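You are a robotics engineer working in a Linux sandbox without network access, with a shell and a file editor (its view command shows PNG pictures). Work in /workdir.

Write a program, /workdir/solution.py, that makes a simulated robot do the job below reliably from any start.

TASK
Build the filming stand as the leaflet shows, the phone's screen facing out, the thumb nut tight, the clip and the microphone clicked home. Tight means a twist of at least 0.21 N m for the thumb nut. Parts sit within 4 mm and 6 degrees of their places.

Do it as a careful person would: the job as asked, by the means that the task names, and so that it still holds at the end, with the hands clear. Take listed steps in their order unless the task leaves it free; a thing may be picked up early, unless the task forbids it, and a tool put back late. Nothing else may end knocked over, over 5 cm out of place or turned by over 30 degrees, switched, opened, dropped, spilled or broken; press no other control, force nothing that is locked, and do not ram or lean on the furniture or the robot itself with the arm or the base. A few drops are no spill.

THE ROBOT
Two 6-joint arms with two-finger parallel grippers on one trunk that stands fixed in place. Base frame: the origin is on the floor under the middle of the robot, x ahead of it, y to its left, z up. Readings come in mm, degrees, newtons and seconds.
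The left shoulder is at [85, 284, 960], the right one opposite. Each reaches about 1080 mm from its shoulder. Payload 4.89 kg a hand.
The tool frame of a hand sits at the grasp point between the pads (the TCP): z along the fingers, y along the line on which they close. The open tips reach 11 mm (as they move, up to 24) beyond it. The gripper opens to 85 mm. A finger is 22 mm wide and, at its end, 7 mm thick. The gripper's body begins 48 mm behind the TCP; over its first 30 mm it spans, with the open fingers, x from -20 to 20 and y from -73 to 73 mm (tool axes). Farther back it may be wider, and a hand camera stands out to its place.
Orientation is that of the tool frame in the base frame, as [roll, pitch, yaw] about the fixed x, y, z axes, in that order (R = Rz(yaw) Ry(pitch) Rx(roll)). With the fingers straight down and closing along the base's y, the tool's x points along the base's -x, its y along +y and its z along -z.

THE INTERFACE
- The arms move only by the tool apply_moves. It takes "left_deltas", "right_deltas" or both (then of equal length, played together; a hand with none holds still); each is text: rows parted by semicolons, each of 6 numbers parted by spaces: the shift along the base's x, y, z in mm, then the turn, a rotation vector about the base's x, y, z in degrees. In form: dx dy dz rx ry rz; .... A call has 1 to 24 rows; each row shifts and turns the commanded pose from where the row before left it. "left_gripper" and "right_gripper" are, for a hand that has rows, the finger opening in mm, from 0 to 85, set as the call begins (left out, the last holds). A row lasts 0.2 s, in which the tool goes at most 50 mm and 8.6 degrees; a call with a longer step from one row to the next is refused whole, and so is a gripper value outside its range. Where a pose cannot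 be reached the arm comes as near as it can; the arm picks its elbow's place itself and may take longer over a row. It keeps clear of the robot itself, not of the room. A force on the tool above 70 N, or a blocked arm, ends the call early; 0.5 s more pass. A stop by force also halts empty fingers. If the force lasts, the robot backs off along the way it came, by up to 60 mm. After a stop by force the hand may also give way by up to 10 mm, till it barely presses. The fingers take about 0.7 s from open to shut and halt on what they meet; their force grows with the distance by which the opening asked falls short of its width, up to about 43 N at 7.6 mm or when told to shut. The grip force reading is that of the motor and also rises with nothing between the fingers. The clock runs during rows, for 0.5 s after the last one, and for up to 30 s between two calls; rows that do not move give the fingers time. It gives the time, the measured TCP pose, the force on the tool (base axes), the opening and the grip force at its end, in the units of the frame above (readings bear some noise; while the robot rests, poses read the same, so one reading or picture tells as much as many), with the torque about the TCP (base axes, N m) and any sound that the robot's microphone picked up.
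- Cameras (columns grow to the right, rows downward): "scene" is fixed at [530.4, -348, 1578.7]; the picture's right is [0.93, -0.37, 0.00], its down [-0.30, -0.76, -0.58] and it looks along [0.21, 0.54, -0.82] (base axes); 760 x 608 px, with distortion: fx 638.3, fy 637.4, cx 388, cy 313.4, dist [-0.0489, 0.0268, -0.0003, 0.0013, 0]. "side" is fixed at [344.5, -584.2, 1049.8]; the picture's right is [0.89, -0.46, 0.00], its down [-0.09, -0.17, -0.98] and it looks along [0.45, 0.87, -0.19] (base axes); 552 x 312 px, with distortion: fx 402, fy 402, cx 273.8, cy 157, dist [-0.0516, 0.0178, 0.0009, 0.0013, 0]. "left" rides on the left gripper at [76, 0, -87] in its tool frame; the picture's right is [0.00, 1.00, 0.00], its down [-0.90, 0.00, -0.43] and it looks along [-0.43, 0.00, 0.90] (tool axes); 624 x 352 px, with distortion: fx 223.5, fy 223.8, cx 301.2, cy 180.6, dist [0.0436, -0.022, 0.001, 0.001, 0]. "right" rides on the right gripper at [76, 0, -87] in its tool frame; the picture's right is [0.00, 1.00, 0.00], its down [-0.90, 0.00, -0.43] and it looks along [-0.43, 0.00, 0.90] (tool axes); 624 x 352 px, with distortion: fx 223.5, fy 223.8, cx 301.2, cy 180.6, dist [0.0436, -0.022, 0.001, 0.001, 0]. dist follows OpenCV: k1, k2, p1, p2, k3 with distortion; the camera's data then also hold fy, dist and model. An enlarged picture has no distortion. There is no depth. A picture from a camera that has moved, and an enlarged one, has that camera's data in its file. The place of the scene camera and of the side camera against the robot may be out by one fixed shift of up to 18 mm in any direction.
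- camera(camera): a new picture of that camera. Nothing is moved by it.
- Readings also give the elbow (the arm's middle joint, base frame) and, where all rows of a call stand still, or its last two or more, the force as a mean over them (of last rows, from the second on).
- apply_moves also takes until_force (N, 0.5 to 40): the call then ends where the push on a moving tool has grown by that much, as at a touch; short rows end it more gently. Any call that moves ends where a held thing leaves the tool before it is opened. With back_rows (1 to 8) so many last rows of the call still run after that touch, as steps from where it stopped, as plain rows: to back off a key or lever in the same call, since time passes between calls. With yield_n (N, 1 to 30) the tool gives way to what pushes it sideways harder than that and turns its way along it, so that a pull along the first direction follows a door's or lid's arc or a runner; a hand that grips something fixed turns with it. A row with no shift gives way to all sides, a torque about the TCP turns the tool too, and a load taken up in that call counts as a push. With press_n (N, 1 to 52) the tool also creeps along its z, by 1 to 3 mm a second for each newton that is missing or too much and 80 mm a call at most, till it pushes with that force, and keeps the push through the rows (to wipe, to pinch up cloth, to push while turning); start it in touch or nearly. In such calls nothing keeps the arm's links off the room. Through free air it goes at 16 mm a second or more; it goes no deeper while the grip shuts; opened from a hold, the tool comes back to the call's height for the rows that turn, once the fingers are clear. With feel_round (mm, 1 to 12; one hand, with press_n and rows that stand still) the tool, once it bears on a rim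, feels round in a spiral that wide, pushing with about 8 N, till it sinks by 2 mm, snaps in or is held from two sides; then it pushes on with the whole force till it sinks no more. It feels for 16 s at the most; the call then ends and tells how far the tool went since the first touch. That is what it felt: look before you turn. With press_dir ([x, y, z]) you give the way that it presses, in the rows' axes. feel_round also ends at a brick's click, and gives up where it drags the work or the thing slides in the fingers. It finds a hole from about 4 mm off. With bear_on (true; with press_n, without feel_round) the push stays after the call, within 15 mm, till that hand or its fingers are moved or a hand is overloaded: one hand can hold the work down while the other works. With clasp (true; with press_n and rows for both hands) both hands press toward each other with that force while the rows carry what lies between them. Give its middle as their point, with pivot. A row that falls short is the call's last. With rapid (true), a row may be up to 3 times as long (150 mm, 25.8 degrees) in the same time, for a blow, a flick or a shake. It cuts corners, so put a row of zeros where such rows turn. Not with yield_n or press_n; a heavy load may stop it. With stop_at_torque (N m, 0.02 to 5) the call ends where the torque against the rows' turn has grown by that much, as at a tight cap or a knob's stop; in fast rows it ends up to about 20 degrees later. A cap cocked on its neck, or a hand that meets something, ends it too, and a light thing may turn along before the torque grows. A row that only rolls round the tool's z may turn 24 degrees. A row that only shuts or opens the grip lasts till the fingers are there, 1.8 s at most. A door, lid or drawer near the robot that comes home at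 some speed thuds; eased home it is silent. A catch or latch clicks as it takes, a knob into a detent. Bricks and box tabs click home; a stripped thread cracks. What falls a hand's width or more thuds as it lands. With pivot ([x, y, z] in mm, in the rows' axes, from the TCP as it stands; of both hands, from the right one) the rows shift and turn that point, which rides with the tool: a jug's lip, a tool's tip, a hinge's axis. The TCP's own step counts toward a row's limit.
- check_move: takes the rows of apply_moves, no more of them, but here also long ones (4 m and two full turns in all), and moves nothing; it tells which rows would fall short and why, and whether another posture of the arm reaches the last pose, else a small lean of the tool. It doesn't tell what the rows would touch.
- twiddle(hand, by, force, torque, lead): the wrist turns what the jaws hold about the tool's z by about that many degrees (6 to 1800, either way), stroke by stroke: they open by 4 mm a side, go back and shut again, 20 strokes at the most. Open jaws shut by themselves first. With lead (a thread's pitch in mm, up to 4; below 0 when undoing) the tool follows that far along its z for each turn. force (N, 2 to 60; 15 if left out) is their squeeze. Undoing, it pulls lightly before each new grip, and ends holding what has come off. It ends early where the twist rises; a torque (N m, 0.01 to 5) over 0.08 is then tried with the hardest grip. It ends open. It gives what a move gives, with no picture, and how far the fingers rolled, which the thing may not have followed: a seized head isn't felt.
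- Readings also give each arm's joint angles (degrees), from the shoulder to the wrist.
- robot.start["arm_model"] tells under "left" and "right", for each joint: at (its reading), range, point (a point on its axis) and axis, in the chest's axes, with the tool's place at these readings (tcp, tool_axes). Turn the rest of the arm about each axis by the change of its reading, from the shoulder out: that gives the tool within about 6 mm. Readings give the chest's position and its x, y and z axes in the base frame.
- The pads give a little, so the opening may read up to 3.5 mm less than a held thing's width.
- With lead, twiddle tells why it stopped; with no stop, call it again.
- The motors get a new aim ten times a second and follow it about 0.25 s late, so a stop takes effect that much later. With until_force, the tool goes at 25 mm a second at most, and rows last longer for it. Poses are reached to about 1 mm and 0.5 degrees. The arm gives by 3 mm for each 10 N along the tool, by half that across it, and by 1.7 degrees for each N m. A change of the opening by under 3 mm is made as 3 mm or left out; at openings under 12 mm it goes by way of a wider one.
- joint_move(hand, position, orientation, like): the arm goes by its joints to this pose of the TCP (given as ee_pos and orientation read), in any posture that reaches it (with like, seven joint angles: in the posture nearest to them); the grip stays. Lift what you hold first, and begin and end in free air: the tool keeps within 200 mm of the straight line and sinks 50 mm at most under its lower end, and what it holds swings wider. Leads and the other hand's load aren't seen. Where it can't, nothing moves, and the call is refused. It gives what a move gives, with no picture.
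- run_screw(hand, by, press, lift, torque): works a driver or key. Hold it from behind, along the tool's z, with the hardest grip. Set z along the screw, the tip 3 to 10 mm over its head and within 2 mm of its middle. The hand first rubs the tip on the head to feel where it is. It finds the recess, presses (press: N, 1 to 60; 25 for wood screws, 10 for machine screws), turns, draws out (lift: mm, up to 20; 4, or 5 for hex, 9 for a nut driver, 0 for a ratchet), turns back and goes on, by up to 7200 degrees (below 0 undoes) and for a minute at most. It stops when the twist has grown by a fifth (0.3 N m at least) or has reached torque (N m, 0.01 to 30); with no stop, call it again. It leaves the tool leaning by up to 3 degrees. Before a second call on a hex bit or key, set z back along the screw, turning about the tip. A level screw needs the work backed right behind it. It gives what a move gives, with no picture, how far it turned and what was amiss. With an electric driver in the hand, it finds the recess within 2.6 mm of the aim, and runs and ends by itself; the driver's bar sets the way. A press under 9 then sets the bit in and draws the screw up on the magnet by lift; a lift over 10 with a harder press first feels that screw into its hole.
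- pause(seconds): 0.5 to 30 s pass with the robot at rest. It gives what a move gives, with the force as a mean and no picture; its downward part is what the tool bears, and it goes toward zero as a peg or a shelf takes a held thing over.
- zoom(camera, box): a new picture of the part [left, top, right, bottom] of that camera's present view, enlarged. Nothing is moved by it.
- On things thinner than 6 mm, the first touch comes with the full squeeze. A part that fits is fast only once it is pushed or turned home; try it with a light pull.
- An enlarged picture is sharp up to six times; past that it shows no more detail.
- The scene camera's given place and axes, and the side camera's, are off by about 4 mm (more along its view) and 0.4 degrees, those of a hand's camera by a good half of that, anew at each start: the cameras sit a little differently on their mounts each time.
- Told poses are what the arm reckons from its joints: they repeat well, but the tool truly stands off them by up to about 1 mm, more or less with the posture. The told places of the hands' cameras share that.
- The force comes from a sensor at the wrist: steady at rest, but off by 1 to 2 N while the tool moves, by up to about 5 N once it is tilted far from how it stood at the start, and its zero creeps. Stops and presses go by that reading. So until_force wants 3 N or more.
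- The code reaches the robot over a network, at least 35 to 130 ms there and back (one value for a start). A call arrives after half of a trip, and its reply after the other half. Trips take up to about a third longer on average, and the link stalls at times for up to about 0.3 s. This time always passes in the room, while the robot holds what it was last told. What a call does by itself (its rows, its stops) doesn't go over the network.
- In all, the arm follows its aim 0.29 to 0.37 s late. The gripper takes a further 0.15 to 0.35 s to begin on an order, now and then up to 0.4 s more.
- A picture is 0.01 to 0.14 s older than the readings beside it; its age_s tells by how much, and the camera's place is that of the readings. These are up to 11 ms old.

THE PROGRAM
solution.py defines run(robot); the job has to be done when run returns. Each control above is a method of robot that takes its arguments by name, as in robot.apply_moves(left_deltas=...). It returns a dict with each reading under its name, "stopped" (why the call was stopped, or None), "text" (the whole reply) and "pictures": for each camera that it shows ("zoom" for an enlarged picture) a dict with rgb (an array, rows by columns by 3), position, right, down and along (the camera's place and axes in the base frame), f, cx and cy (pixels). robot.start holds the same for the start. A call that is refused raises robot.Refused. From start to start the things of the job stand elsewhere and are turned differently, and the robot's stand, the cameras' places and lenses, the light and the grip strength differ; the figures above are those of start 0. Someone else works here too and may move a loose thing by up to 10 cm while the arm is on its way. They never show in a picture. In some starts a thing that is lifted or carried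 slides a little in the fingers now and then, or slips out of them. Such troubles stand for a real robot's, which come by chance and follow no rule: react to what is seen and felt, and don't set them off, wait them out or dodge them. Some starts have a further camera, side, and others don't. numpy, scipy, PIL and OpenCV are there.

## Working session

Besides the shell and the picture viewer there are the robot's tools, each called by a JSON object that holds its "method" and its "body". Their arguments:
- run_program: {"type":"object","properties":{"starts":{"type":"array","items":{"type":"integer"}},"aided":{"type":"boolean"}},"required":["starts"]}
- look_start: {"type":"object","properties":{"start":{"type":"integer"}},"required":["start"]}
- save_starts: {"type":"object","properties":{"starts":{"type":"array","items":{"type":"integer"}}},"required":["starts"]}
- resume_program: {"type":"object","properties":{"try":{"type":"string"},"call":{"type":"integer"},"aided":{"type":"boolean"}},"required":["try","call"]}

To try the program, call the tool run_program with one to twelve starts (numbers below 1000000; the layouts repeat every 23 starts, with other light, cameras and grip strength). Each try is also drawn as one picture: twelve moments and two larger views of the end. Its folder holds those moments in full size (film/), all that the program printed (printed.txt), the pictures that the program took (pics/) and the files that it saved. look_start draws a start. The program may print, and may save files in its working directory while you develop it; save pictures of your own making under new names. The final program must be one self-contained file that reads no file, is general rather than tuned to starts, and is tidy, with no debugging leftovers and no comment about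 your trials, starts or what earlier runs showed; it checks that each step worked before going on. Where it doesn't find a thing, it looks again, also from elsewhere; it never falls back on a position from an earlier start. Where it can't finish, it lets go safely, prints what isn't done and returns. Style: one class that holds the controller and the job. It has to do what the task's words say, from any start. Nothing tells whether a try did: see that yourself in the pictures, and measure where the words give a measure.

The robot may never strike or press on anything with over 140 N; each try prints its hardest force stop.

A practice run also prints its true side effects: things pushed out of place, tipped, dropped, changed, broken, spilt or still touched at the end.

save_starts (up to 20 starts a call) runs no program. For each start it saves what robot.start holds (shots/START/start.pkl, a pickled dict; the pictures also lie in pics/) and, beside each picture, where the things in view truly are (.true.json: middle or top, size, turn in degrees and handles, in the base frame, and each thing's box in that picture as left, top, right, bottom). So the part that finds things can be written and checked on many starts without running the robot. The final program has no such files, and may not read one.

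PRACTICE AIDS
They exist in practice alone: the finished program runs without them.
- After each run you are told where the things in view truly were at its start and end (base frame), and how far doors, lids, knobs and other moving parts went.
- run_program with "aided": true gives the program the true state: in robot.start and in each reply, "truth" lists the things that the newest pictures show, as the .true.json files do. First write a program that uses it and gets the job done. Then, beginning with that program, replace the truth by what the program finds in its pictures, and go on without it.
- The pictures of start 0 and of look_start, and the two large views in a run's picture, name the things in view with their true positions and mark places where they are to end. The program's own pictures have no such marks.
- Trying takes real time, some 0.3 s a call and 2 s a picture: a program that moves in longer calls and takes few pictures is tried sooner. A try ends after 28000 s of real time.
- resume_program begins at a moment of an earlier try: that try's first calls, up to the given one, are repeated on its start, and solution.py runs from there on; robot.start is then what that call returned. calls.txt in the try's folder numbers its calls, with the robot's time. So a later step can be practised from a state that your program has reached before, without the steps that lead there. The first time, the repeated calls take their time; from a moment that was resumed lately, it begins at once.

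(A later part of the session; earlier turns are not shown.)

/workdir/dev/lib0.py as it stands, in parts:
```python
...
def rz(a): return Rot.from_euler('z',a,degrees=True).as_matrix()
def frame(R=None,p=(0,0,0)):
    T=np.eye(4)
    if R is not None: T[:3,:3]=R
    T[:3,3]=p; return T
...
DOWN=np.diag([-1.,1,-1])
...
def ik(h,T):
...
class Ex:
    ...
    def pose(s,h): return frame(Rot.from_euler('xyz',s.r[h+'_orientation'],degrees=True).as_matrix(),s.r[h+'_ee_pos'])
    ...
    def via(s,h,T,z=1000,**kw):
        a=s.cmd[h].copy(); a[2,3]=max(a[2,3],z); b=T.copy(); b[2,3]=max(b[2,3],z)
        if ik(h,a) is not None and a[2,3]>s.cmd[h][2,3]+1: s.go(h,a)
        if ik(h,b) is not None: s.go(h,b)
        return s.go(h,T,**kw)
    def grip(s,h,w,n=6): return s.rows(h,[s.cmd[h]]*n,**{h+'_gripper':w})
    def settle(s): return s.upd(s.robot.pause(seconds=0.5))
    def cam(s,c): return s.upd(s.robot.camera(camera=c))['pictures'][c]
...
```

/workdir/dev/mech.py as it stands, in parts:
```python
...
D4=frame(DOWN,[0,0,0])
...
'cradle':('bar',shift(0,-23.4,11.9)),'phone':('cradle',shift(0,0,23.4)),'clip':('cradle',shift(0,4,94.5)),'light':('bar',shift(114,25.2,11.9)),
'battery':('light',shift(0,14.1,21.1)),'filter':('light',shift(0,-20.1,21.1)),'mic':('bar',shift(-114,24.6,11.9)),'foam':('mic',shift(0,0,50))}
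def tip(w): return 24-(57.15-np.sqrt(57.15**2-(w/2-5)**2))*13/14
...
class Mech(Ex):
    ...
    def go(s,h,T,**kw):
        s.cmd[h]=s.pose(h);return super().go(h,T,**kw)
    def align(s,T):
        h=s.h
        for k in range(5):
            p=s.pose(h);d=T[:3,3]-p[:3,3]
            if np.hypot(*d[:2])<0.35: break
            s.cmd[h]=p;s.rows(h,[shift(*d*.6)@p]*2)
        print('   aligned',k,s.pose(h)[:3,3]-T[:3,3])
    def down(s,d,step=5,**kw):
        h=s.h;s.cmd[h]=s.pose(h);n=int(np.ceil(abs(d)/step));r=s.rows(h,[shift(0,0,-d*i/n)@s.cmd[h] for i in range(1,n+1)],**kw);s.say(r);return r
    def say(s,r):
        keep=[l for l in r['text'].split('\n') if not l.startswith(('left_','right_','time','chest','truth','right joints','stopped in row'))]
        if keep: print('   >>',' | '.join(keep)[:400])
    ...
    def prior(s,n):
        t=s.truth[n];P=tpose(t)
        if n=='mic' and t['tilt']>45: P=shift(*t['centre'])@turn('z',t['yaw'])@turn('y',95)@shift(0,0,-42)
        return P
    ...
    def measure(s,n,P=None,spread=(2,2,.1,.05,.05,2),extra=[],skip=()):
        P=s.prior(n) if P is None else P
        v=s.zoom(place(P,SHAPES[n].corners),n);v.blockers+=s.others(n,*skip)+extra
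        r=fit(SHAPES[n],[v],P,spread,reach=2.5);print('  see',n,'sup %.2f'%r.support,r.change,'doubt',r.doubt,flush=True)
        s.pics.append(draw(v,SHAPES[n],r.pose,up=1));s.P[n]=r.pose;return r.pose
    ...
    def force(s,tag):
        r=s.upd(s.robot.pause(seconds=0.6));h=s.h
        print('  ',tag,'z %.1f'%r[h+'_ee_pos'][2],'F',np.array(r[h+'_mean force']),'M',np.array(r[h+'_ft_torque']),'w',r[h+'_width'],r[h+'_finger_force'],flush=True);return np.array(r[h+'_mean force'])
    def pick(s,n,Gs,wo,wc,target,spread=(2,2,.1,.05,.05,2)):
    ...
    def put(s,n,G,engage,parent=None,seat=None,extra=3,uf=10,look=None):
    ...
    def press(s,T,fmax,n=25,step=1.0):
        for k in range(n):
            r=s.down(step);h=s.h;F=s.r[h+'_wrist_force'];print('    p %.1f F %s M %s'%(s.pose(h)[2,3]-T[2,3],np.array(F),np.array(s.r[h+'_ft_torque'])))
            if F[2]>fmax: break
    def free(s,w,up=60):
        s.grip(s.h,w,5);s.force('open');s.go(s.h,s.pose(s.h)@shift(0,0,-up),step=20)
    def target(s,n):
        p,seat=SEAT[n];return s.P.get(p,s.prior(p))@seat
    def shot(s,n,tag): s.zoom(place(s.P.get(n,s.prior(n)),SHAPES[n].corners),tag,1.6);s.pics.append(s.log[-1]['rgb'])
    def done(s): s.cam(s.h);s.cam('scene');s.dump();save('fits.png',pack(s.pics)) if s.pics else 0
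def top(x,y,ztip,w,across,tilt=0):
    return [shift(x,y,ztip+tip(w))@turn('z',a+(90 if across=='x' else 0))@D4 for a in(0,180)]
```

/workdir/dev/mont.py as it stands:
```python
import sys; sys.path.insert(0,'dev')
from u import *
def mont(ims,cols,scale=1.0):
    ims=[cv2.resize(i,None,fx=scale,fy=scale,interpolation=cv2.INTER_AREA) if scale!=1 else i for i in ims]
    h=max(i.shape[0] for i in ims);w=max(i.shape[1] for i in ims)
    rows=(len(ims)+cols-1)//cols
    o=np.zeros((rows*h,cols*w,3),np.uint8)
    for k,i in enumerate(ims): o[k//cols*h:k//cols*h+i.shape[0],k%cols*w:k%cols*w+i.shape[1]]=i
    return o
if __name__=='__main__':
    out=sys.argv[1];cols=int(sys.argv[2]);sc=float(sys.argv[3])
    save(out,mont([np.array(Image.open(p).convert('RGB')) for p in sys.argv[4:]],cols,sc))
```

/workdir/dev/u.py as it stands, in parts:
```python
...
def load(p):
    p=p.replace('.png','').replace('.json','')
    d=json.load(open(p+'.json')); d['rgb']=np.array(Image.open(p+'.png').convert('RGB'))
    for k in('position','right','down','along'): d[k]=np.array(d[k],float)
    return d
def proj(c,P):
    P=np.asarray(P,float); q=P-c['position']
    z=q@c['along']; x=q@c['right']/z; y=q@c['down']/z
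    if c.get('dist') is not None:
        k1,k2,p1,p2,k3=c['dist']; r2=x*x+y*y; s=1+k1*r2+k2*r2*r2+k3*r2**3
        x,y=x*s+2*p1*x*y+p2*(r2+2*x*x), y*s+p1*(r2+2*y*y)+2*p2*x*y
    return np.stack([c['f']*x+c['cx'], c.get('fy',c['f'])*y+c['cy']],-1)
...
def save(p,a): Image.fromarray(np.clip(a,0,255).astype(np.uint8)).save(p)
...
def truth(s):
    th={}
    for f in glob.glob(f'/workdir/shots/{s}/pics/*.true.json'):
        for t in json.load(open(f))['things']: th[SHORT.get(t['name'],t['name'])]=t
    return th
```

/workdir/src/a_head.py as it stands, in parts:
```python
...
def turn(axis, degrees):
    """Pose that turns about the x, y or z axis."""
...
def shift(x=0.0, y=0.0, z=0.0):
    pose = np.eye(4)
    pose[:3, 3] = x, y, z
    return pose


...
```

View /workdir/dev/v.png

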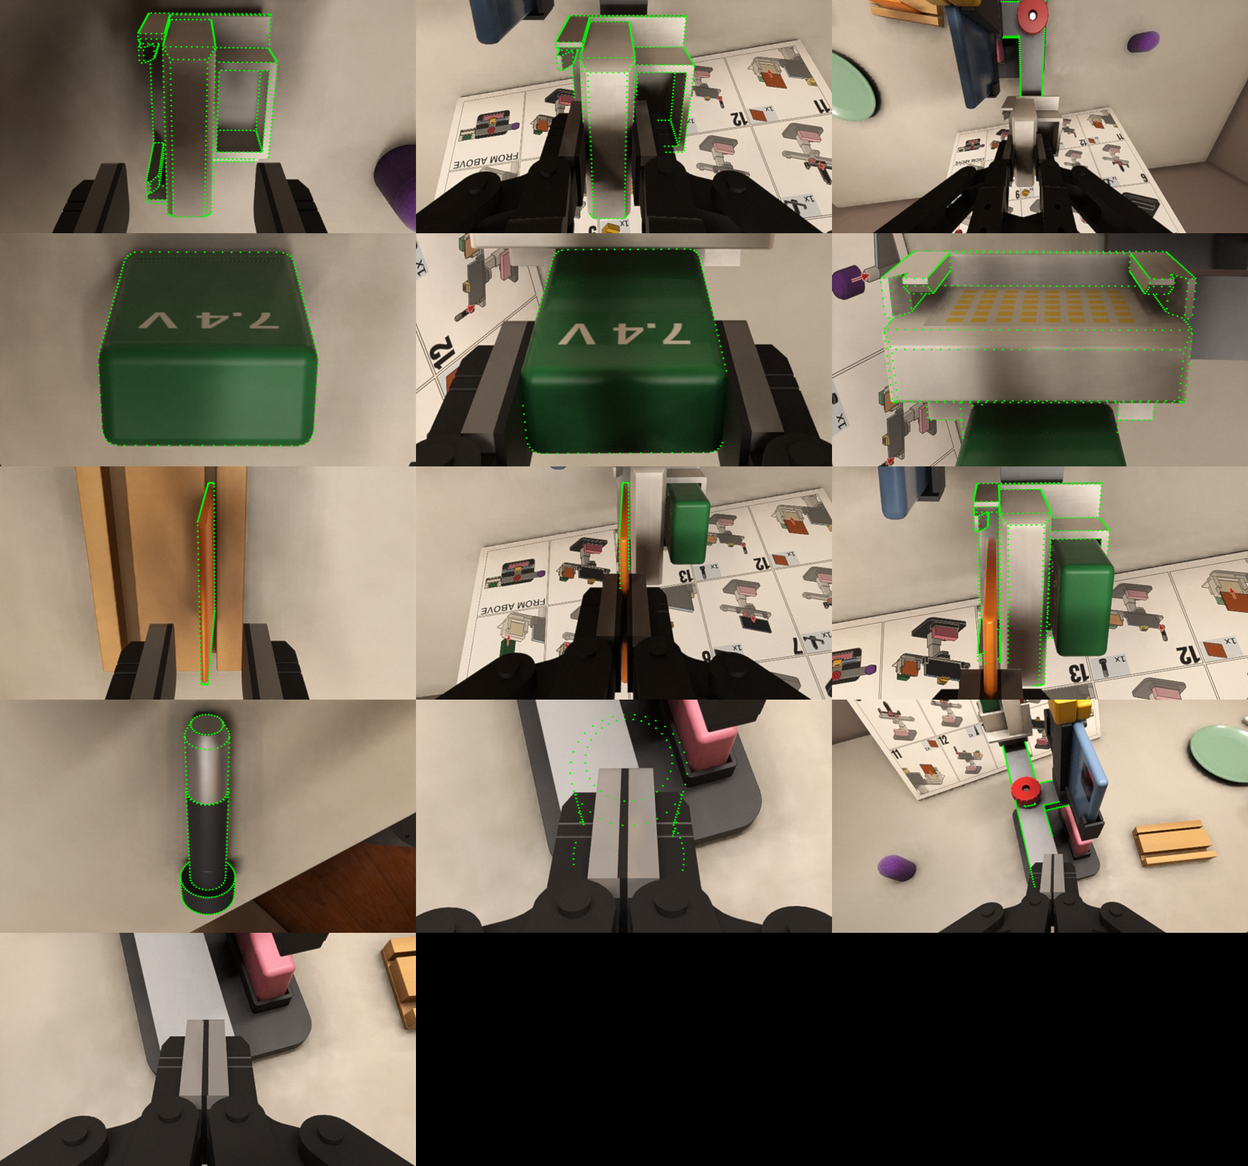

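```bash
cd /workdir; grep "STOPPED stopped in row [367] (right hand): the force on the tool passed" runs/010_start2/printed.txt; ls runs/010_start2/film; grep -n -i "stop" runs/010_start2/calls.txt | tail -4 | cut -c1-250;  tail -32 runs/010_start2/calls.txt | cut -c1-30 | tr '\n' ';'; python dev/mont.py dev/v.png 2 0.9 $(ls runs/010_start2/film/* | tail -4)
```

```text
STOPPED stopped in row 6 (right hand): the force on the tool passed its limit at 87 N (the reading
STOPPED stopped in row 3 (right hand): the force on the tool passed its limit at 93 N (the reading
STOPPED stopped in row 7 (right hand): the force on the tool passed its limit at 93 N (the reading
00_478s.png
01_478s.png
02_478s.png
03_504s.png
04_521s.png
05_552s.png
06_570s.png
07_601s.png
08_620s.png
09_653s.png
10_654s.png
11_654s.png
347 610.9 s pause;348 613.6 s apply_moves;349 614.7 s pause;350 616.8 s apply_moves;351 618.0 s pause;352 619.5 s apply_moves;353 619.5 s camera;354 620.6 s apply_moves;355 625.5 s apply_moves;356 627.2 s apply_moves;357 629.5 s apply_moves;358 629.5 s zoom;359 630.6 s apply_moves;360 633.1 s apply_moves;361 634.3 s pause;362 637.0 s apply_moves;363 638.1 s pause;364 640.6 s apply_moves;365 641.7 s pause;366 645.2 s apply_moves;367 646.5 s apply_moves;368 647.6 s pause;369 647.7 s zoom;370 647.8 s zoom;371 648.9 s apply_moves;372 650.0 s apply_moves;373 651.1 s pause;374 653.0 s apply_moves;375 654.2 s pause;376 654.2 s zoom;377 654.3 s camera;378 654.3 s camera;
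```

View /workdir/dev/v.png

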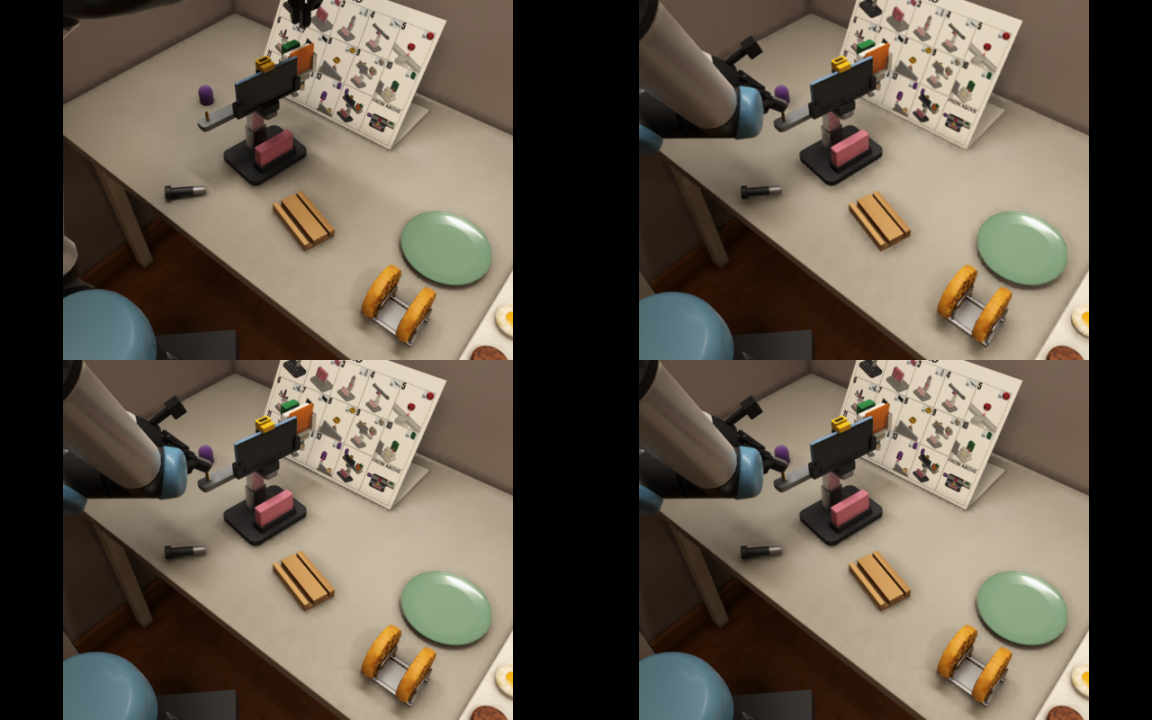

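```bash
cd /workdir; cat > solution.py <<'E'
import sys; sys.path.insert(0,'/workdir/dev')
from mech import *
def run(robot):
    e=Mech(robot); h='right'
    try:
        e.settle(); e.cam(h); e.cam('scene')
        P=e.prior('mic')
        G=min([shift(0,0,35)@turn('y',-95)@shift(0,0,tip(18)-9)@turn('z',a)@D4 for a in(0,180)],key=lambda G:abs(ik(h,P@G)[5]) if ik(h,P@G) is not None else 999)
        e.via(h,P@G@shift(0,0,-70),z=1080);e.grip(h,40,4);P=e.measure('mic',spread=(2,2,.3,.5,.5,2))
        e.go(h,P@G,step=15);e.grip(h,0,7);e.force('shut');e.down(-60,step=30);e.force('up')
        Q=shift(730,-370,752.5)@turn('z',-175)@turn('y',95)@shift(0,0,-42)
        e.go(h,shift(0,0,60)@Q@G);e.down(63,until_force=4);e.free(40);e.cam(h);del e.P['mic']
        G=shift(0,0,42)@turn('y',-50)@shift(0,0,tip(18)-8)@turn('z',180)@D4
        P=e.prior('mic');e.via(h,P@G@shift(0,0,-70),z=900);e.grip(h,40,4);P=e.measure('mic',spread=(2,2,.3,.5,.5,2))
        e.go(h,P@G@shift(0,0,-70));e.go(h,P@G,step=15);e.force('down');e.grip(h,0,7);e.force('shut');e.down(-250,step=30);e.force('up')
        G,T=e.put('mic',G,22,parent='bar',seat=shift(-114,24.6,11.9)@turn('z',-15),uf=4);e.shot('mic','on')
        if e.pose(h)[2,3]-T[2,3]>10: return
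        e.free(40);e.down(-100,step=30);e.cam('scene');print(e.truth['mic'])
        G=top(0,0,55,17,'x')[0];Pm=e.target('mic');G=min(top(0,0,55,17,'y')+top(0,0,55,17,'x'),key=lambda G:abs(ik(h,Pm@G)[5]) if ik(h,Pm@G) is not None else 999)
        e.go(h,shift(0,0,60)@Pm@G);e.measure('mic',Pm,spread=(2,2,3,2,2,.1));e.go(h,Pm@G,step=15);e.align(Pm@G);e.grip(h,0,7);e.force('shut');e.press(Pm@G,36,n=20)
        e.cam('scene');print(e.truth['base'],e.truth['mic']);e.free(40)
    finally: e.done()
E
```

```text
(no output)
```

{"method": "resume_program", "body": {"try": "010_start2", "call": 353, "aided": true}}

```text
start 2: the program ran to its end; ended at 731 s after 83 calls; force stops 0; side effects: none; picture: runs/011_start2/film.png
truly, at the start (base frame, mm): filming stand base middle [606.0, -618.0, 775.0], turned -54.0 degrees; power bank middle [240.0, -689.0, 770.0], turned -164.0 degrees; stand pole middle [812.0, -227.0, 812.0], turned 75.0 degrees; cross bar middle [648.0, -419.0, 757.0], turned -46.0 degrees; phone cradle middle [523.0, -813.0, 794.0], turned -159.0 degrees; phone middle [398.0, -666.0, 781.0], turned -153.0 degrees; video light middle [762.0, -361.0, 777.0], turned -126.0 degrees; light battery middle [466.0, -531.0, 768.0], turned 144.0 degrees; warm filter middle [416.0, -700.0, 777.0], turned -153.0 degrees; foam windscreen middle [824.0, -476.0, 763.0], turned 179.0 degrees; thumb nut middle [309.0, -603.0, 748.0], turned -167.0 degrees; phone clip middle [678.0, -309.0, 748.0], turned 0.0 degrees; microphone middle [504.0, -445.0, 752.0], turned -85.0 degrees; door lever middle [609.0, 200.0, 1021.0], turned to -0.0 degrees (shut 0.0, open 40.0); cheese waffle middle [214.0, -796.0, 789.0]; green plate middle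 [318.0, -948.0, 749.0], turned -135.0 degrees
truly, at the end (base frame, mm): filming stand base middle [606.0, -618.0, 775.0], turned -54.0 degrees; power bank middle [577.0, -638.0, 786.0], turned -54.0 degrees; stand pole middle [630.0, -600.0, 828.0], turned -55.0 degrees; cross bar middle [610.0, -614.0, 893.0], turned -56.0 degrees; phone cradle middle [590.0, -627.0, 942.0], turned -56.0 degrees; phone middle [591.0, -628.0, 947.0], turned -55.0 degrees; video light middle [696.0, -693.0, 925.0], turned -55.0 degrees; light battery middle [708.0, -686.0, 938.0], turned -55.0 degrees; warm filter middle [679.0, -705.0, 941.0], turned -55.0 degrees; foam windscreen middle [824.0, -476.0, 763.0], turned 179.0 degrees; thumb nut middle [630.0, -600.0, 896.0], turned -64.0 degrees; phone clip middle [594.0, -625.0, 992.0], turned -56.0 degrees; microphone middle [732.0, -375.0, 751.0], turned -96.0 degrees; door lever middle [609.0, 200.0, 1021.0], turned to -0.0 degrees (shut 0.0, open 40.0); slotted wooden rest middle [407.0, -684.0, 751.0], turned -153.0 degrees; leaflet middle [813.0, -822.0, 873.0], turned -134.0 degrees
truly, parts that move: door lever turns from 0 (shut) to 40 (open) degrees: -0 at the start, -0 to -0 on the way, -0 at the end
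 M [-0.03 -0.01  0.01]
   >> hardest press of base, trunk or arm so far: 95 N | stops so far: 3
    p -3.8 F [-0.2  0.  -0.4] M [ 0.   -0.02  0.01]
   >> hardest press of base, trunk or arm so far: 95 N | stops so far: 3
    p -4.9 F [0. 0. 0.] M [-0.01  0.    0.  ]
   >> hardest press of base, trunk or arm so far: 95 N | stops so far: 3
    p -5.7 F [0.1 0.  0.3] M [-0.01  0.    0.  ]
   >> hardest press of base, trunk or arm so far: 95 N | stops so far: 3
    p -6.9 F [-0.1 -0.4  0.4] M [ 0.04 -0.02  0.01]
   >> hardest press of base, trunk or arm so far: 95 N | stops so far: 3
    p -8.0 F [-0.5 -0.2  0.5] M [ 0.03 -0.07  0.  ]
   >> hardest press of base, trunk or arm so far: 95 N | stops so far: 3
    p -9.0 F [-0.3 -0.2  0.2] M [ 0.01 -0.04  0.02]
   >> hardest press of base, trunk or arm so far: 95 N | stops so far: 3
    p -10.0 F [ 0.  -0.4  0.8] M [0.05 0.   0.  ]
   >> hardest press of base, trunk or arm so far: 95 N | stops so far: 3
    p -11.1 F [ 0.1 -0.5  0.3] M [0.05 0.01 0.02]
   >> hardest press of base, trunk or arm so far: 95 N | stops so far: 3
    p -11.9 F [-0.1 -0.3  0.7] M [ 0.04 -0.01  0.  ]
   >> hardest press of base, trunk or arm so far: 95 N | stops so far: 3
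    p -13.1 F [-0.1 -0.6  0.2] M [ 0.07 -0.02  0.01]
   >> hardest press of base, trunk or arm so far: 95 N | stops so far: 3
    p -14.1 F [-0.5 -0.6  0.3] M [ 0.09 -0.08  0.01]
   >> hardest press of base, trunk or arm so far: 95 N | stops so far: 3
    p -15.3 F [-0.3  0.   1. ] M [ 0.   -0.05  0.01]
   >> hardest press of base, trunk or arm so far: 95 N | stops so far: 3
    p -15.4 F [0.  0.2 0.9] M [-0.04  0.    0.01]
   >> hardest press of base, trunk or arm so far: 95 N | stops so far: 3
    p -17.1 F [-0.5  0.3  0.9] M [-0.05 -0.07  0.  ]
   >> hardest press of base, trunk or arm so far: 95 N | stops so far: 3
    p -17.8 F [0.1 0.4 0.7] M [-0.06  0.01  0.01]
   >> hardest press of base, trunk or arm so far: 95 N | stops so far: 3
    p -19.0 F [-0.2  0.1  0.4] M [-0.03 -0.03  0.  ]
   >> hardest press of base, trunk or arm so far: 95 N | stops so far: 3
    p -20.0 F [-0.3  0.6  0.5] M [-0.1  -0.04  0.02]
{'name': 'filming stand base', 'centre': [606.0, -618.0, 775.0], 'size': [160.0, 125.0, 71.0], 'yaw': -54.0, 'tilt': 0, 'foot_top_z': [740.0, 811.0]} {'name': 'microphone', 'centre': [732.0, -375.0, 751.0], 'size': [28.0, 28.0, 84.0], 'yaw': -96.0, 'tilt': 94, 'foot_top_z': [730.0, 772.0]}
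   open z 946.5 F [-0.19  0.59  0.43] M [-0.1  -0.03  0.01] w 40.1 0.1
```

```bash
cd /workdir; sed -i "s/'right joints',/'right joints','hardest','stops so',/" dev/mech.py; grep -v hardest runs/011_start2/printed.txt | head -24| tr -s ' ' | cut -c1-200; python -c "
from PIL import Image
i=Image.open('runs/011_start2/fits.png'); print(i.size); i.resize((i.width*2//3,i.height*2//3),Image.LANCZOS).save('dev/v.png')"
```

```text
 see mic sup 0.67 [-0.02 0.31 -0.71 -0.34 -0.09 0.11] doubt [0.04 0.1 0.21 0.17 0.49 0.09]
 shut z 766.6 F [-0.01 -0.65 0.42] M [ 0.05 -0.02 0. ] w 17.7 37.9
 up z 826.9 F [-0.06 0.23 -0.68] M [-0.03 -0.03 -0.01] w 17.7 37.5
STOPPED stopped in row 13 (right hand): the force on the tool changed by as much as was asked; the
 open z 766.7 F [ 0.25 -0.4 0.56] M [0.06 0.02 0. ] w 40.5 0.1
STOPPED stopped in row 3 (right hand): the arm was blocked (forearm on something outside); the com
 see mic sup 0.00 [0. 0. 0. 0. 0. 0.] doubt [2. 2. 0.3 0.5 0.5 2. ]
STOPPED stopped in row 2 (right hand): the arm was blocked (forearm on something outside); the com
STOPPED stopped in row 4 (right hand): the arm was blocked (forearm on something outside); the com
 down z 847.5 F [-0.69 0.27 2.15] M [-0.31 0.04 -0.03] w 40.5 0.0
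 shut z 847.5 F [-0.71 0.29 2.15] M [-0.3 0.01 -0.07] w 0.0 28.4
 up z 1097.8 F [-0.84 0.14 2.02] M [-0.26 -0.01 -0.08] w 0.0 28.0
 hover z 973.7 F [0.53 1.3 1.22] M [ 0.01 0.1 -0.08] w 0.0 28.3
 held mic sup 0.25 [ 4.44 -0.13 -9.26 0.19 1.04 0.53] doubt [0.26 0.1 0.35 0.27 0.34 0.27]
 see bar sup 0.77 [ 0.05 -0.3 0.49 0.13 0.03 -0.04] doubt [0.1 0.14 0.24 0.1 0.1 0.04]
 aligned 4 [-0.45 0.03 -0.25]
 above z 955.2 F [0.33 1.87 1.07] M [ 0.04 0.11 -0.1 ] w 0.0 28.1
STOPPED stopped in row 6 (right hand): the force on the tool changed by as much as was asked; the 
 in z 931.0 F [0.66 1.35 1.83] M [-0.01 0.09 -0.1 ] w 0.0 27.9
 off seat [-0.15 -0.67 0.55]
 open z 930.0 F [0.87 1.52 1.54] M [ 0.1 0.16 -0.13] w 40.1 0.1
{'name': 'microphone', 'centre': [732.0, -375.0, 751.0], 'size': [28.0, 28.0, 84.0], 'yaw': -96.0, 'tilt': 94, 'foot_top_z': [730.0, 772.0]}
 see mic sup 0.10 [ 0.06 -0.85 -0.49 0.47 -1.87 -0. ] doubt [0.27 0.49 1.47 0.33 0.2 0.1 ]
 aligned 0 [-0.02 -0.25 0.24]
(1872, 700)
```

View /workdir/dev/v.png

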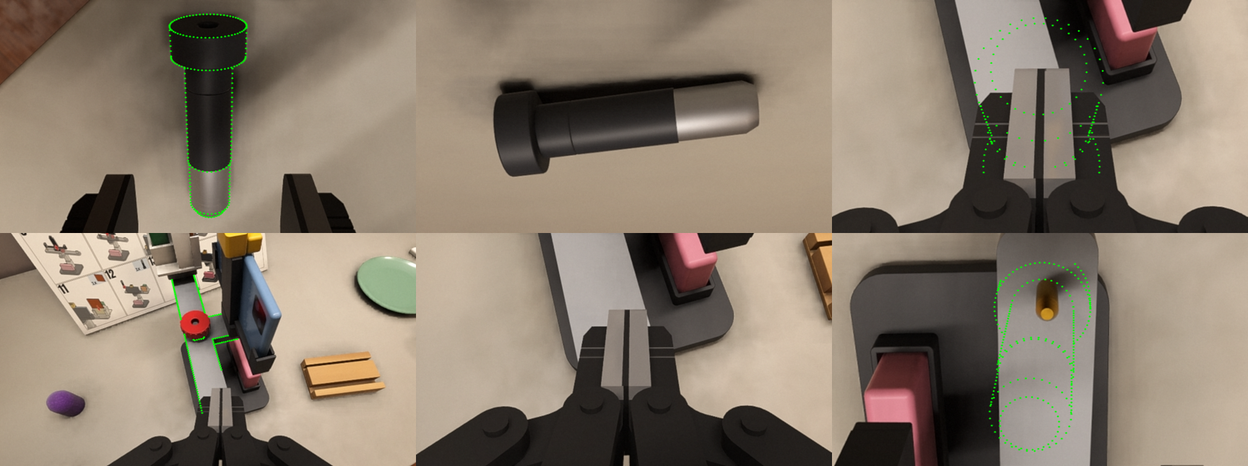

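```bash
cd /workdir; python - <<'E'
s=open('solution.py').read()
s=s.replace("P=e.prior('mic');e.via(h,P@G@shift(0,0,-70),z=900);e.grip(h,40,4);P=e.measure('mic',spread","P=Q;print(ik(h,P@G));e.via(h,P@G@shift(0,0,-70),z=900);e.grip(h,40,4);P=e.measure('mic',Q,spread")
s=s.replace("e.force('shut');e.down(-250","e.force('shut');assert e.r[h+'_width']>10;e.down(-250")
s=s.replace("print(e.truth['base'],e.truth['mic']);e.free(40)","""print(e.truth['base'],e.truth['mic']);e.free(40)
        e.P['mic']=Pm
        G=e.pick('foam',top(0,0,12,32,'x')+top(0,0,12,32,'y'),54,31,e.target('foam')); G,T=e.put('foam',G,36,uf=4,extra=15); e.press(T,12,n=12);e.free(54);e.cam('scene');e.shot('foam','on')""")
open('solution.py','w').write(s)
E
```

```text
(no output)
```

{"method": "resume_program", "body": {"try": "010_start2", "call": 353, "aided": true}}

```text
start 2: the program ran to its end; ended at 787 s after 132 calls; force stops 0; side effects: none; picture: runs/012_start2/film.png
truly, at the start (base frame, mm): filming stand base middle [606.0, -618.0, 775.0], turned -54.0 degrees; power bank middle [240.0, -689.0, 770.0], turned -164.0 degrees; stand pole middle [812.0, -227.0, 812.0], turned 75.0 degrees; cross bar middle [648.0, -419.0, 757.0], turned -46.0 degrees; phone cradle middle [523.0, -813.0, 794.0], turned -159.0 degrees; phone middle [398.0, -666.0, 781.0], turned -153.0 degrees; video light middle [762.0, -361.0, 777.0], turned -126.0 degrees; light battery middle [466.0, -531.0, 768.0], turned 144.0 degrees; warm filter middle [416.0, -700.0, 777.0], turned -153.0 degrees; foam windscreen middle [824.0, -476.0, 763.0], turned 179.0 degrees; thumb nut middle [309.0, -603.0, 748.0], turned -167.0 degrees; phone clip middle [678.0, -309.0, 748.0],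 turned 0.0 degrees; microphone middle [504.0, -445.0, 752.0], turned -85.0 degrees; door lever middle [609.0, 200.0, 1021.0], turned to -0.0 degrees (shut 0.0, open 40.0); cheese waffle middle [214.0, -796.0, 789.0]; green plate middle [318.0, -948.0, 749.0], turned -135.0 degrees
truly, at the end (base frame, mm): filming stand base middle [606.0, -618.0, 775.0], turned -54.0 degrees; power bank middle [577.0, -638.0, 786.0], turned -54.0 degrees; stand pole middle [630.0, -600.0, 828.0], turned -54.0 degrees; cross bar middle [610.0, -615.0, 893.0], turned -55.0 degrees; phone cradle middle [590.0, -629.0, 942.0], turned -55.0 degrees; phone middle [591.0, -630.0, 947.0], turned -55.0 degrees; video light middle [697.0, -693.0, 925.0], turned -54.0 degrees; light battery middle [708.0, -685.0, 938.0], turned -54.0 degrees; warm filter middle [680.0, -705.0, 941.0], turned -54.0 degrees; foam windscreen middle [564.0, -508.0, 966.0], turned -54.0 degrees; thumb nut middle [630.0, -601.0, 897.0], turned -63.0 degrees; phone clip middle [593.0, -627.0, 991.0], turned -55.0 degrees; microphone middle [564.0, -508.0, 931.0], turned 98.0 degrees; door lever middle [609.0, 200.0, 1021.0], turned to -0.0 degrees (shut 0.0, open 40.0); slotted wooden rest middle [407.0, -684.0, 751.0], turned -153.0 degrees
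truly, parts that move: door lever turns from 0 (shut) to 40 (open) degrees: -0 at the start, -0 to -0 on the way, -0 at the end
-4.2  4.2 23.4] M [0.11 0.04 0.01]
    p -3.1 F [-4.3  6.  26.3] M [0.14 0.05 0.02]
    p -3.3 F [-4.8  6.3 28.8] M [0.11 0.06 0.01]
   >> heard: snap
    p -5.6 F [-5.4  7.1 23.9] M [0.14 0.11 0.04]
    p -6.0 F [-4.6  6.8 26.2] M [0.18 0.13 0.06]
    p -6.4 F [-6.5  7.4 28.5] M [0.23 0.1  0.05]
    p -6.9 F [-5.2  6.7 29. ] M [0.21 0.09 0.07]
    p -7.3 F [-4.9  6.9 29.9] M [0.22 0.15 0.06]
{'name': 'filming stand base', 'centre': [606.0, -618.0, 775.0], 'size': [160.0, 125.0, 71.0], 'yaw': -54.0, 'tilt': 0, 'foot_top_z': [740.0, 811.0]} {'name': 'microphone', 'centre': [564.0, -506.0, 929.0], 'size': [28.0, 28.0, 84.0], 'yaw': 98.0, 'tilt': 0, 'foot_top_z': [887.0, 971.0]}
   open z 961.1 F [-0.09  0.16  0.09] M [-0.06  0.   -0.01] w 40.5 0.1
PICK foam 728.3
  see foam sup 0.73 [-0.45  0.52 -0.04 -0.02  0.   -1.2 ] doubt [0.04 0.07 0.09 0.05 0.05 1.08]
   aligned 4 [-0.55 -0.32 -0.47]
   down z 774.5 F [ 0.16 -0.04  0.31] M [0.01 0.03 0.01] w 54.3 0.0
STOPPED stopped in row 7 (right hand): the held thing left the tool; the commanded pose is now the
   shut z 774.8 F [ 0.15 -0.13  0.67] M [0.04 0.06 0.  ] w 31.2 1.3
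   lifted z 815.3 F [-0.23  0.06  0.03] M [-0.02 -0.05 -0.01] w 31.2 1.2
   weight [ 0.39 -0.1   0.28]
   hover z 1021.3 F [-0.11  0.11  0.51] M [-0.01 -0.01  0.02] w 31.2 1.4
  held foam sup 0.23 [-0.59 -0.13  3.36  0.06 -4.76  0.06] doubt [0.87 0.1  0.72 0.2  1.06 0.49]
  see mic sup 0.73 [-0.54  0.41 -0.    0.1  -0.03  0.15] doubt [0.09 0.07 0.27 0.07 0.07 1.67]
   aligned 4 [-0.5  -0.57 -0.28]
   above z 1015.2 F [-0.06  0.14 -0.26] M [ 0.   -0.03  0.  ] w 31.2 1.4
STOPPED stopped in row 4 (right hand): the force on the tool changed by as much as was asked; the 
   in z 1005.5 F [-0.32  0.01 -0.32] M [ 0.01 -0.08 -0.01] w 31.2 2.0
   off seat [-0.1  -0.47 29.02]
    p 28.0 F [ 0.1 -0.1 -0.2] M [ 0.01  0.   -0.01]
    p 26.9 F [-0.3  0.4 -0.1] M [-0.06 -0.05  0.  ]
    p 26.1 F [-0.1  0.1  0.3] M [ 0.01 -0.01 -0.01]
    p 25.2 F [0.  0.2 0.4] M [-0.02 -0.01  0.  ]
    p 24.0 F [-0.4  0.1  1.2] M [ 0.04 -0.05  0.  ]
    p 23.0 F [-0.3  0.2  0.6] M [-0.02 -0.06  0.  ]
    p 22.4 F [-0.2 -0.4  0.7] M [ 0.05 -0.05 -0.01]
    p 21.3 F [0.2 0.  0.6] M [ 0.03  0.01 -0.01]
    p 20.2 F [-0.4  0.4  0.7] M [-0.01 -0.05  0.  ]
    p 19.3 F [-0.2  0.1  1. ] M [ 0.05 -0.03  0.01]
    p 18.4 F [-0.5  0.4  0.5] M [-0.04 -0.08  0.01]
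    p 17.5 F [-0.5  0.2  1. ] M [ 0.01 -0.08 -0.01]
   open z 994.0 F [-0.32  0.08  0.23] M [ 0.03 -0.09  0.  ] w 54.3 0.1
```

```bash
cd /workdir; head -42 runs/012_start2/printed.txt | tr -s ' ' | cut -c1-200; python -c "
from PIL import Image
i=Image.open('runs/012_start2/fits.png'); print(i.size); i.resize((i.width*2//3,i.height*2//3),Image.LANCZOS).save('dev/v.png')"
```

```text
 see mic sup 0.68 [-0.14 0.51 -0.6 -0.31 -0.08 0.18] doubt [0.04 0.1 0.21 0.17 0.49 0.09]
 shut z 766.8 F [-0.06 -0.48 0.34] M [ 0.05 0. -0.01] w 17.7 38.1
 up z 826.6 F [-0.01 0.17 -1.04] M [-0.01 -0.01 -0.01] w 17.7 37.9
STOPPED stopped in row 13 (right hand): the force on the tool changed by as much as was asked; the
 open z 766.8 F [ 0.23 -0.28 0.65] M [0.03 0.02 0.01] w 39.5 0.0
[-11.89 47.32 119.98 211.04 78.14 -12.12]
 see mic sup 0.21 [-2.12 -0.84 -0.33 -0.03 -0.17 1.58] doubt [0.56 0.07 0.21 0.5 0.21 0.12]
 down z 764.4 F [0.88 0.53 2.89] M [-0.16 0.44 0.01] w 39.5 0.0
 shut z 764.3 F [0.84 2.01 5.41] M [-0.08 0.38 0.05] w 17.7 37.6
 up z 1013.7 F [1.07 0.13 1.52] M [-0.13 0.37 0.01] w 17.7 37.8
 hover z 973.1 F [1.04 1.63 0.63] M [ 0.01 0.16 -0.15] w 17.7 37.5
 held mic sup 0.46 [ 0.4 0.37 2.87 -0.17 0. -0.38] doubt [0.24 0.09 0.33 0.27 0.13 0.25]
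 see bar sup 0.78 [-0.45 -0.26 0.98 0.1 0.03 0.08] doubt [0.05 0.07 0.14 0.1 0.1 0.03]
 aligned 0 [-0.1 -0.13 0.05]
 above z 966.8 F [0.74 1.83 0.85] M [ 0.05 0.13 -0.1 ] w 17.7 37.3
STOPPED stopped in row 6 (right hand): the force on the tool changed by as much as was asked; the 
 in z 943.9 F [-0.49 2.68 1.09] M [ 0.01 0.15 -0.12] w 17.7 37.9
 off seat [-0. 0.47 2.05]
 open z 943.9 F [0.59 1.95 1.02] M [-0.01 0.1 -0.11] w 40.5 0.1
{'name': 'microphone', 'centre': [565.0, -507.0, 932.0], 'size': [28.0, 28.0, 84.0], 'yaw': 99.0, 'tilt': 0, 'foot_top_z': [890.0, 974.0]}
 see mic sup 0.69 [ 0.73 0.77 1.07 0.22 -0.14 0. ] doubt [0.13 0.18 0.58 0.12 0.1 0.1 ]
 aligned 4 [ 0.71 0.16 -0.58]
 shut z 966.5 F [-0.35 -0.14 0.47] M [ 0.03 -0.05 0. ] w 18.1 38.5
 p -1.0 F [-0.7 0.7 1.8] M [0.04 0. 0. ]
 p -0.8 F [-1.9 2.8 4.2] M [0.07 0.05 0.01]
 p -1.0 F [-1.3 2.2 5.4] M [ 0.15 0.09 -0.01]
 p -1.2 F [-1.3 2.7 7.5] M [0.17 0.09 0. ]
 p -1.9 F [-2.4 2.3 8.8] M [0.15 0.05 0.01]
 p -2.1 F [-2. 2.4 9.6] M [0.18 0.06 0.01]
 p -2.4 F [-2.5 2.6 12.1] M [0.17 0. 0. ]
 p -2.6 F [-3. 3.5 14.9] M [0.1 0. 0. ]
 p -2.6 F [-4.6 4.4 17.1] M [0.09 0.08 0.01]
 p -2.8 F [-3.7 3.9 19. ] M [0.11 0.03 0.01]
 p -2.8 F [-3.6 4.1 19.2] M [0.07 0.06 0.01]
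 p -2.8 F [-5. 4.6 21.2] M [0.12 0.09 0.01]
 p -3.0 F [-4.2 4.2 23.4] M [0.11 0.04 0.01]
 p -3.1 F [-4.3 6. 26.3] M [0.14 0.05 0.02]
 p -3.3 F [-4.8 6.3 28.8] M [0.11 0.06 0.01]
 >> heard: snap
 p -5.6 F [-5.4 7.1 23.9] M [0.14 0.11 0.04]
 p -6.0 F [-4.6 6.8 26.2] M [0.18 0.13 0.06]
 p -6.4 F [-6.5 7.4 28.5] M [0.23 0.1 0.05]
(1872, 1400)
```

View /workdir/dev/v.png

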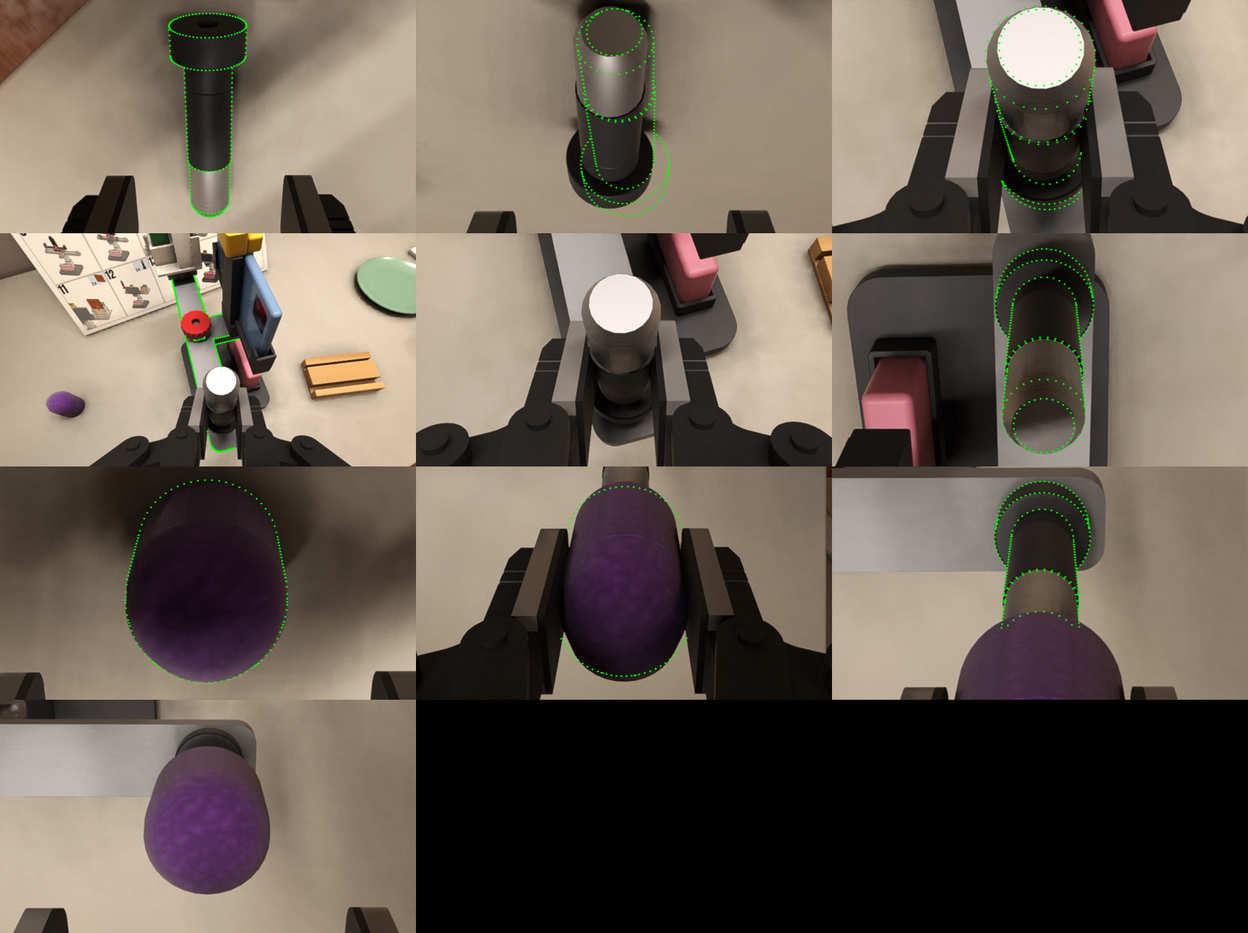

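```bash
cd /workdir; sed -i "s/'foam':('mic',shift(0,0,50))/'foam':('mic',shift(0,0,54))/" dev/mech.py; cat > solution.py <<'E'
import sys; sys.path.insert(0,'/workdir/dev')
from mech import *
def run(robot):
    e=Mech(robot); h='right'
    try:
        e.go(h,frame(DOWN@lib0.rz(-40),[550,-550,1080])); e.cam(h); e.cam('scene')
        P=e.prior('base');G=min(top(0,30,35,15,'y'),key=lambda G:abs(ik(h,P@G)[5]) if ik(h,P@G) is not None else 999)
        e.via(h,P@G@shift(0,0,-90),z=1000);e.grip(h,36,4);P=e.measure('base');e.go(h,P@G,step=15);e.align(P@G);e.grip(h,0,7);e.force('shut')
        for k in range(8):
            e.down(-2);F=e.force('lift')
            if F[2]<-25: break
        e.shot('base','up');print(e.truth['base'])
        if F[2]>-25:
            e.go(h,shift(-20,70,0)@e.pose(h)@turn('z',-40),step=10);e.force('moved');e.down(20,until_force=12);e.force('set')
        else: e.down(2*k+2)
        e.free(36,80)
    finally: e.done()
E
```

```text
(no output)
```

{"method": "run_program", "body": {"starts": [2], "aided": true}}

```text
start 2: the program ran to its end; ended at 49 s after 41 calls; force stops 0; side effects: none; picture: runs/013_start2/film.png
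truly, at the start (base frame, mm): filming stand base middle [606.0, -618.0, 775.0], turned -54.0 degrees; power bank middle [240.0, -689.0, 770.0], turned -164.0 degrees; stand pole middle [812.0, -227.0, 812.0], turned 75.0 degrees; cross bar middle [648.0, -419.0, 757.0], turned -46.0 degrees; phone cradle middle [523.0, -813.0, 794.0], turned -159.0 degrees; phone middle [398.0, -666.0, 781.0], turned -153.0 degrees; video light middle [762.0, -361.0, 777.0], turned -126.0 degrees; light battery middle [466.0, -531.0, 768.0], turned 144.0 degrees; warm filter middle [416.0, -700.0, 777.0], turned -153.0 degrees; foam windscreen middle [824.0, -476.0, 763.0], turned 179.0 degrees; thumb nut middle [309.0, -603.0, 748.0], turned -167.0 degrees; phone clip middle [678.0, -309.0, 748.0], turned 0.0 degrees; microphone middle [504.0, -445.0, 752.0], turned -85.0 degrees; door lever middle [609.0, 200.0, 1021.0], turned to -0.0 degrees (shut 0.0, open 40.0); cheese waffle middle [214.0, -796.0, 789.0]; green plate middle [318.0, -948.0, 749.0], turned -135.0 degrees
truly, at the end (base frame, mm): filming stand base middle [603.0, -558.0, 775.0], turned -14.0 degrees; power bank middle [240.0, -689.0, 770.0], turned -164.0 degrees; stand pole middle [812.0, -227.0, 812.0], turned 75.0 degrees; cross bar middle [648.0, -419.0, 757.0], turned -46.0 degrees; phone cradle middle [523.0, -813.0, 794.0], turned -159.0 degrees; phone middle [398.0, -666.0, 781.0], turned -153.0 degrees; video light middle [762.0, -361.0, 777.0], turned -126.0 degrees; light battery middle [466.0, -531.0, 768.0], turned 144.0 degrees; warm filter middle [416.0, -700.0, 777.0], turned -153.0 degrees; foam windscreen middle [824.0, -476.0, 763.0], turned 179.0 degrees; thumb nut middle [309.0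, -603.0, 748.0], turned -167.0 degrees; phone clip middle [678.0, -309.0, 748.0], turned 0.0 degrees; microphone middle [504.0, -445.0, 752.0], turned -85.0 degrees; slotted wooden rest middle [407.0, -684.0, 751.0], turned -153.0 degrees; door lever middle [609.0, 200.0, 1021.0], turned to -0.0 degrees (shut 0.0, open 40.0); leaflet middle [813.0, -822.0, 873.0], turned -134.0 degrees
truly, parts that move: door lever turns from 0 (shut) to 40 (open) degrees: -0 at the start, -0 to -0 on the way, -0 at the end
  see base sup 0.69 [-0.9   1.18 -0.44  0.05 -0.01 -0.03] doubt [0.04 0.06 0.08 0.04 0.04 0.06]
   aligned 4 [-0.88 -0.59  0.38]
   shut z 798.9 F [2.3  1.68 0.69] M [0.33 0.14 0.01] w 14.8 37.7
   lift z 798.9 F [ 0.3   0.1  -2.58] M [0.29 0.29 0.01] w 14.8 37.9
   lift z 799.0 F [-0.1   0.07 -8.48] M [-0.03 -0.06 -0.02] w 14.8 37.4
   lift z 799.7 F [ -1.01  -0.11 -13.97] M [0.16 0.12 0.09] w 14.8 37.7
   lift z 800.8 F [ -0.48   0.15 -16.79] M [ 0.41 -0.07 -0.06] w 14.8 38.0
   lift z 801.4 F [  0.06  -0.59 -19.69] M [ 0.41 -0.42  0.  ] w 14.8 38.2
   lift z 804.2 F [ -0.2   -0.36 -19.54] M [ 0.4  -0.42  0.  ] w 14.8 37.3
   lift z 805.9 F [ -0.01  -0.33 -19.71] M [ 0.36 -0.45 -0.01] w 14.8 38.0
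   lift z 808.1 F [ -0.19  -0.44 -19.63] M [ 0.39 -0.49  0.  ] w 14.8 37.8
{'name': 'filming stand base', 'centre': [606.0, -618.0, 783.0], 'size': [160.0, 125.0, 71.0], 'yaw': -54.0, 'tilt': 2, 'foot_top_z': [746.0, 821.0]}
   moved z 813.7 F [ -0.12  -0.47 -19.51] M [ 0.64 -0.13  0.  ] w 14.8 38.2
STOPPED stopped in row 4 (right hand): the force on the tool changed by as much as was asked; the 
   set z 799.6 F [ -0.74  -0.17 -17.23] M [ 0.39  0.15 -0.06] w 14.8 37.8
   open z 799.3 F [-0.02 -0.1   0.36] M [ 0.    0.05 -0.01] w 35.5 0.2
```

```bash
cd /workdir; cat > dev/t2.py <<'E'
from vis import *
import u
out=[]
for s in map(int,sys.argv[1:]):
    st=pickle.load(open(f'/workdir/shots/{s}/start.pkl','rb'))
    X,Y=np.meshgrid(np.arange(1500,0,-4.),np.arange(900,-1300,-4.),indexing='ij');P=np.stack([X,Y,0*X+740],-1)
    for c in('scene','left','right'):
        p=dict(st['pictures'][c]);
        for k in('position','right','down','along'): p[k]=np.array(p[k])
        q=P-p['position'];z=q@p['along'];r=np.hypot(q@p['right'],q@p['down'])/np.maximum(z,1)
        uv=u.proj(p,P).astype(np.float32);uv[r>1.7]=-1
        out.append(cv2.remap(p['rgb'],uv[...,0],uv[...,1],cv2.INTER_LINEAR))
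    print(s,{k:(v['centre'],v.get('size'),v.get('yaw')) for k,v in truth(s).items() if k not in SHAPES}, st['pictures'].keys())
save('v.png',mont(out,3,1))
E
cd dev; python t2.py 0 2 4 9
```

```text
0 {'cheese waffle': ([714.0, -377.0, 789.0], None, None), 'door lever': ([289.0, 672.0, 1021.0], None, None)} dict_keys(['scene', 'right', 'left', 'side'])
2 {'door lever': ([609.0, 200.0, 1021.0], None, None), 'cheese waffle': ([214.0, -796.0, 789.0], None, None), 'green plate': ([318.0, -948.0, 749.0], [170.0, 170.0, 18.0], -135.0)} dict_keys(['scene', 'right', 'left', 'side'])
4 {'door lever': ([289.0, 672.0, 1021.0], None, None), 'cheese waffle': ([714.0, -311.0, 789.0], None, None)} dict_keys(['scene', 'right', 'left', 'side'])
9 {'cheese waffle': ([356.0, -654.0, 789.0], None, None), 'door lever': ([750.0, 342.0, 1021.0], None, None)} dict_keys(['scene', 'right', 'left', 'side'])
```

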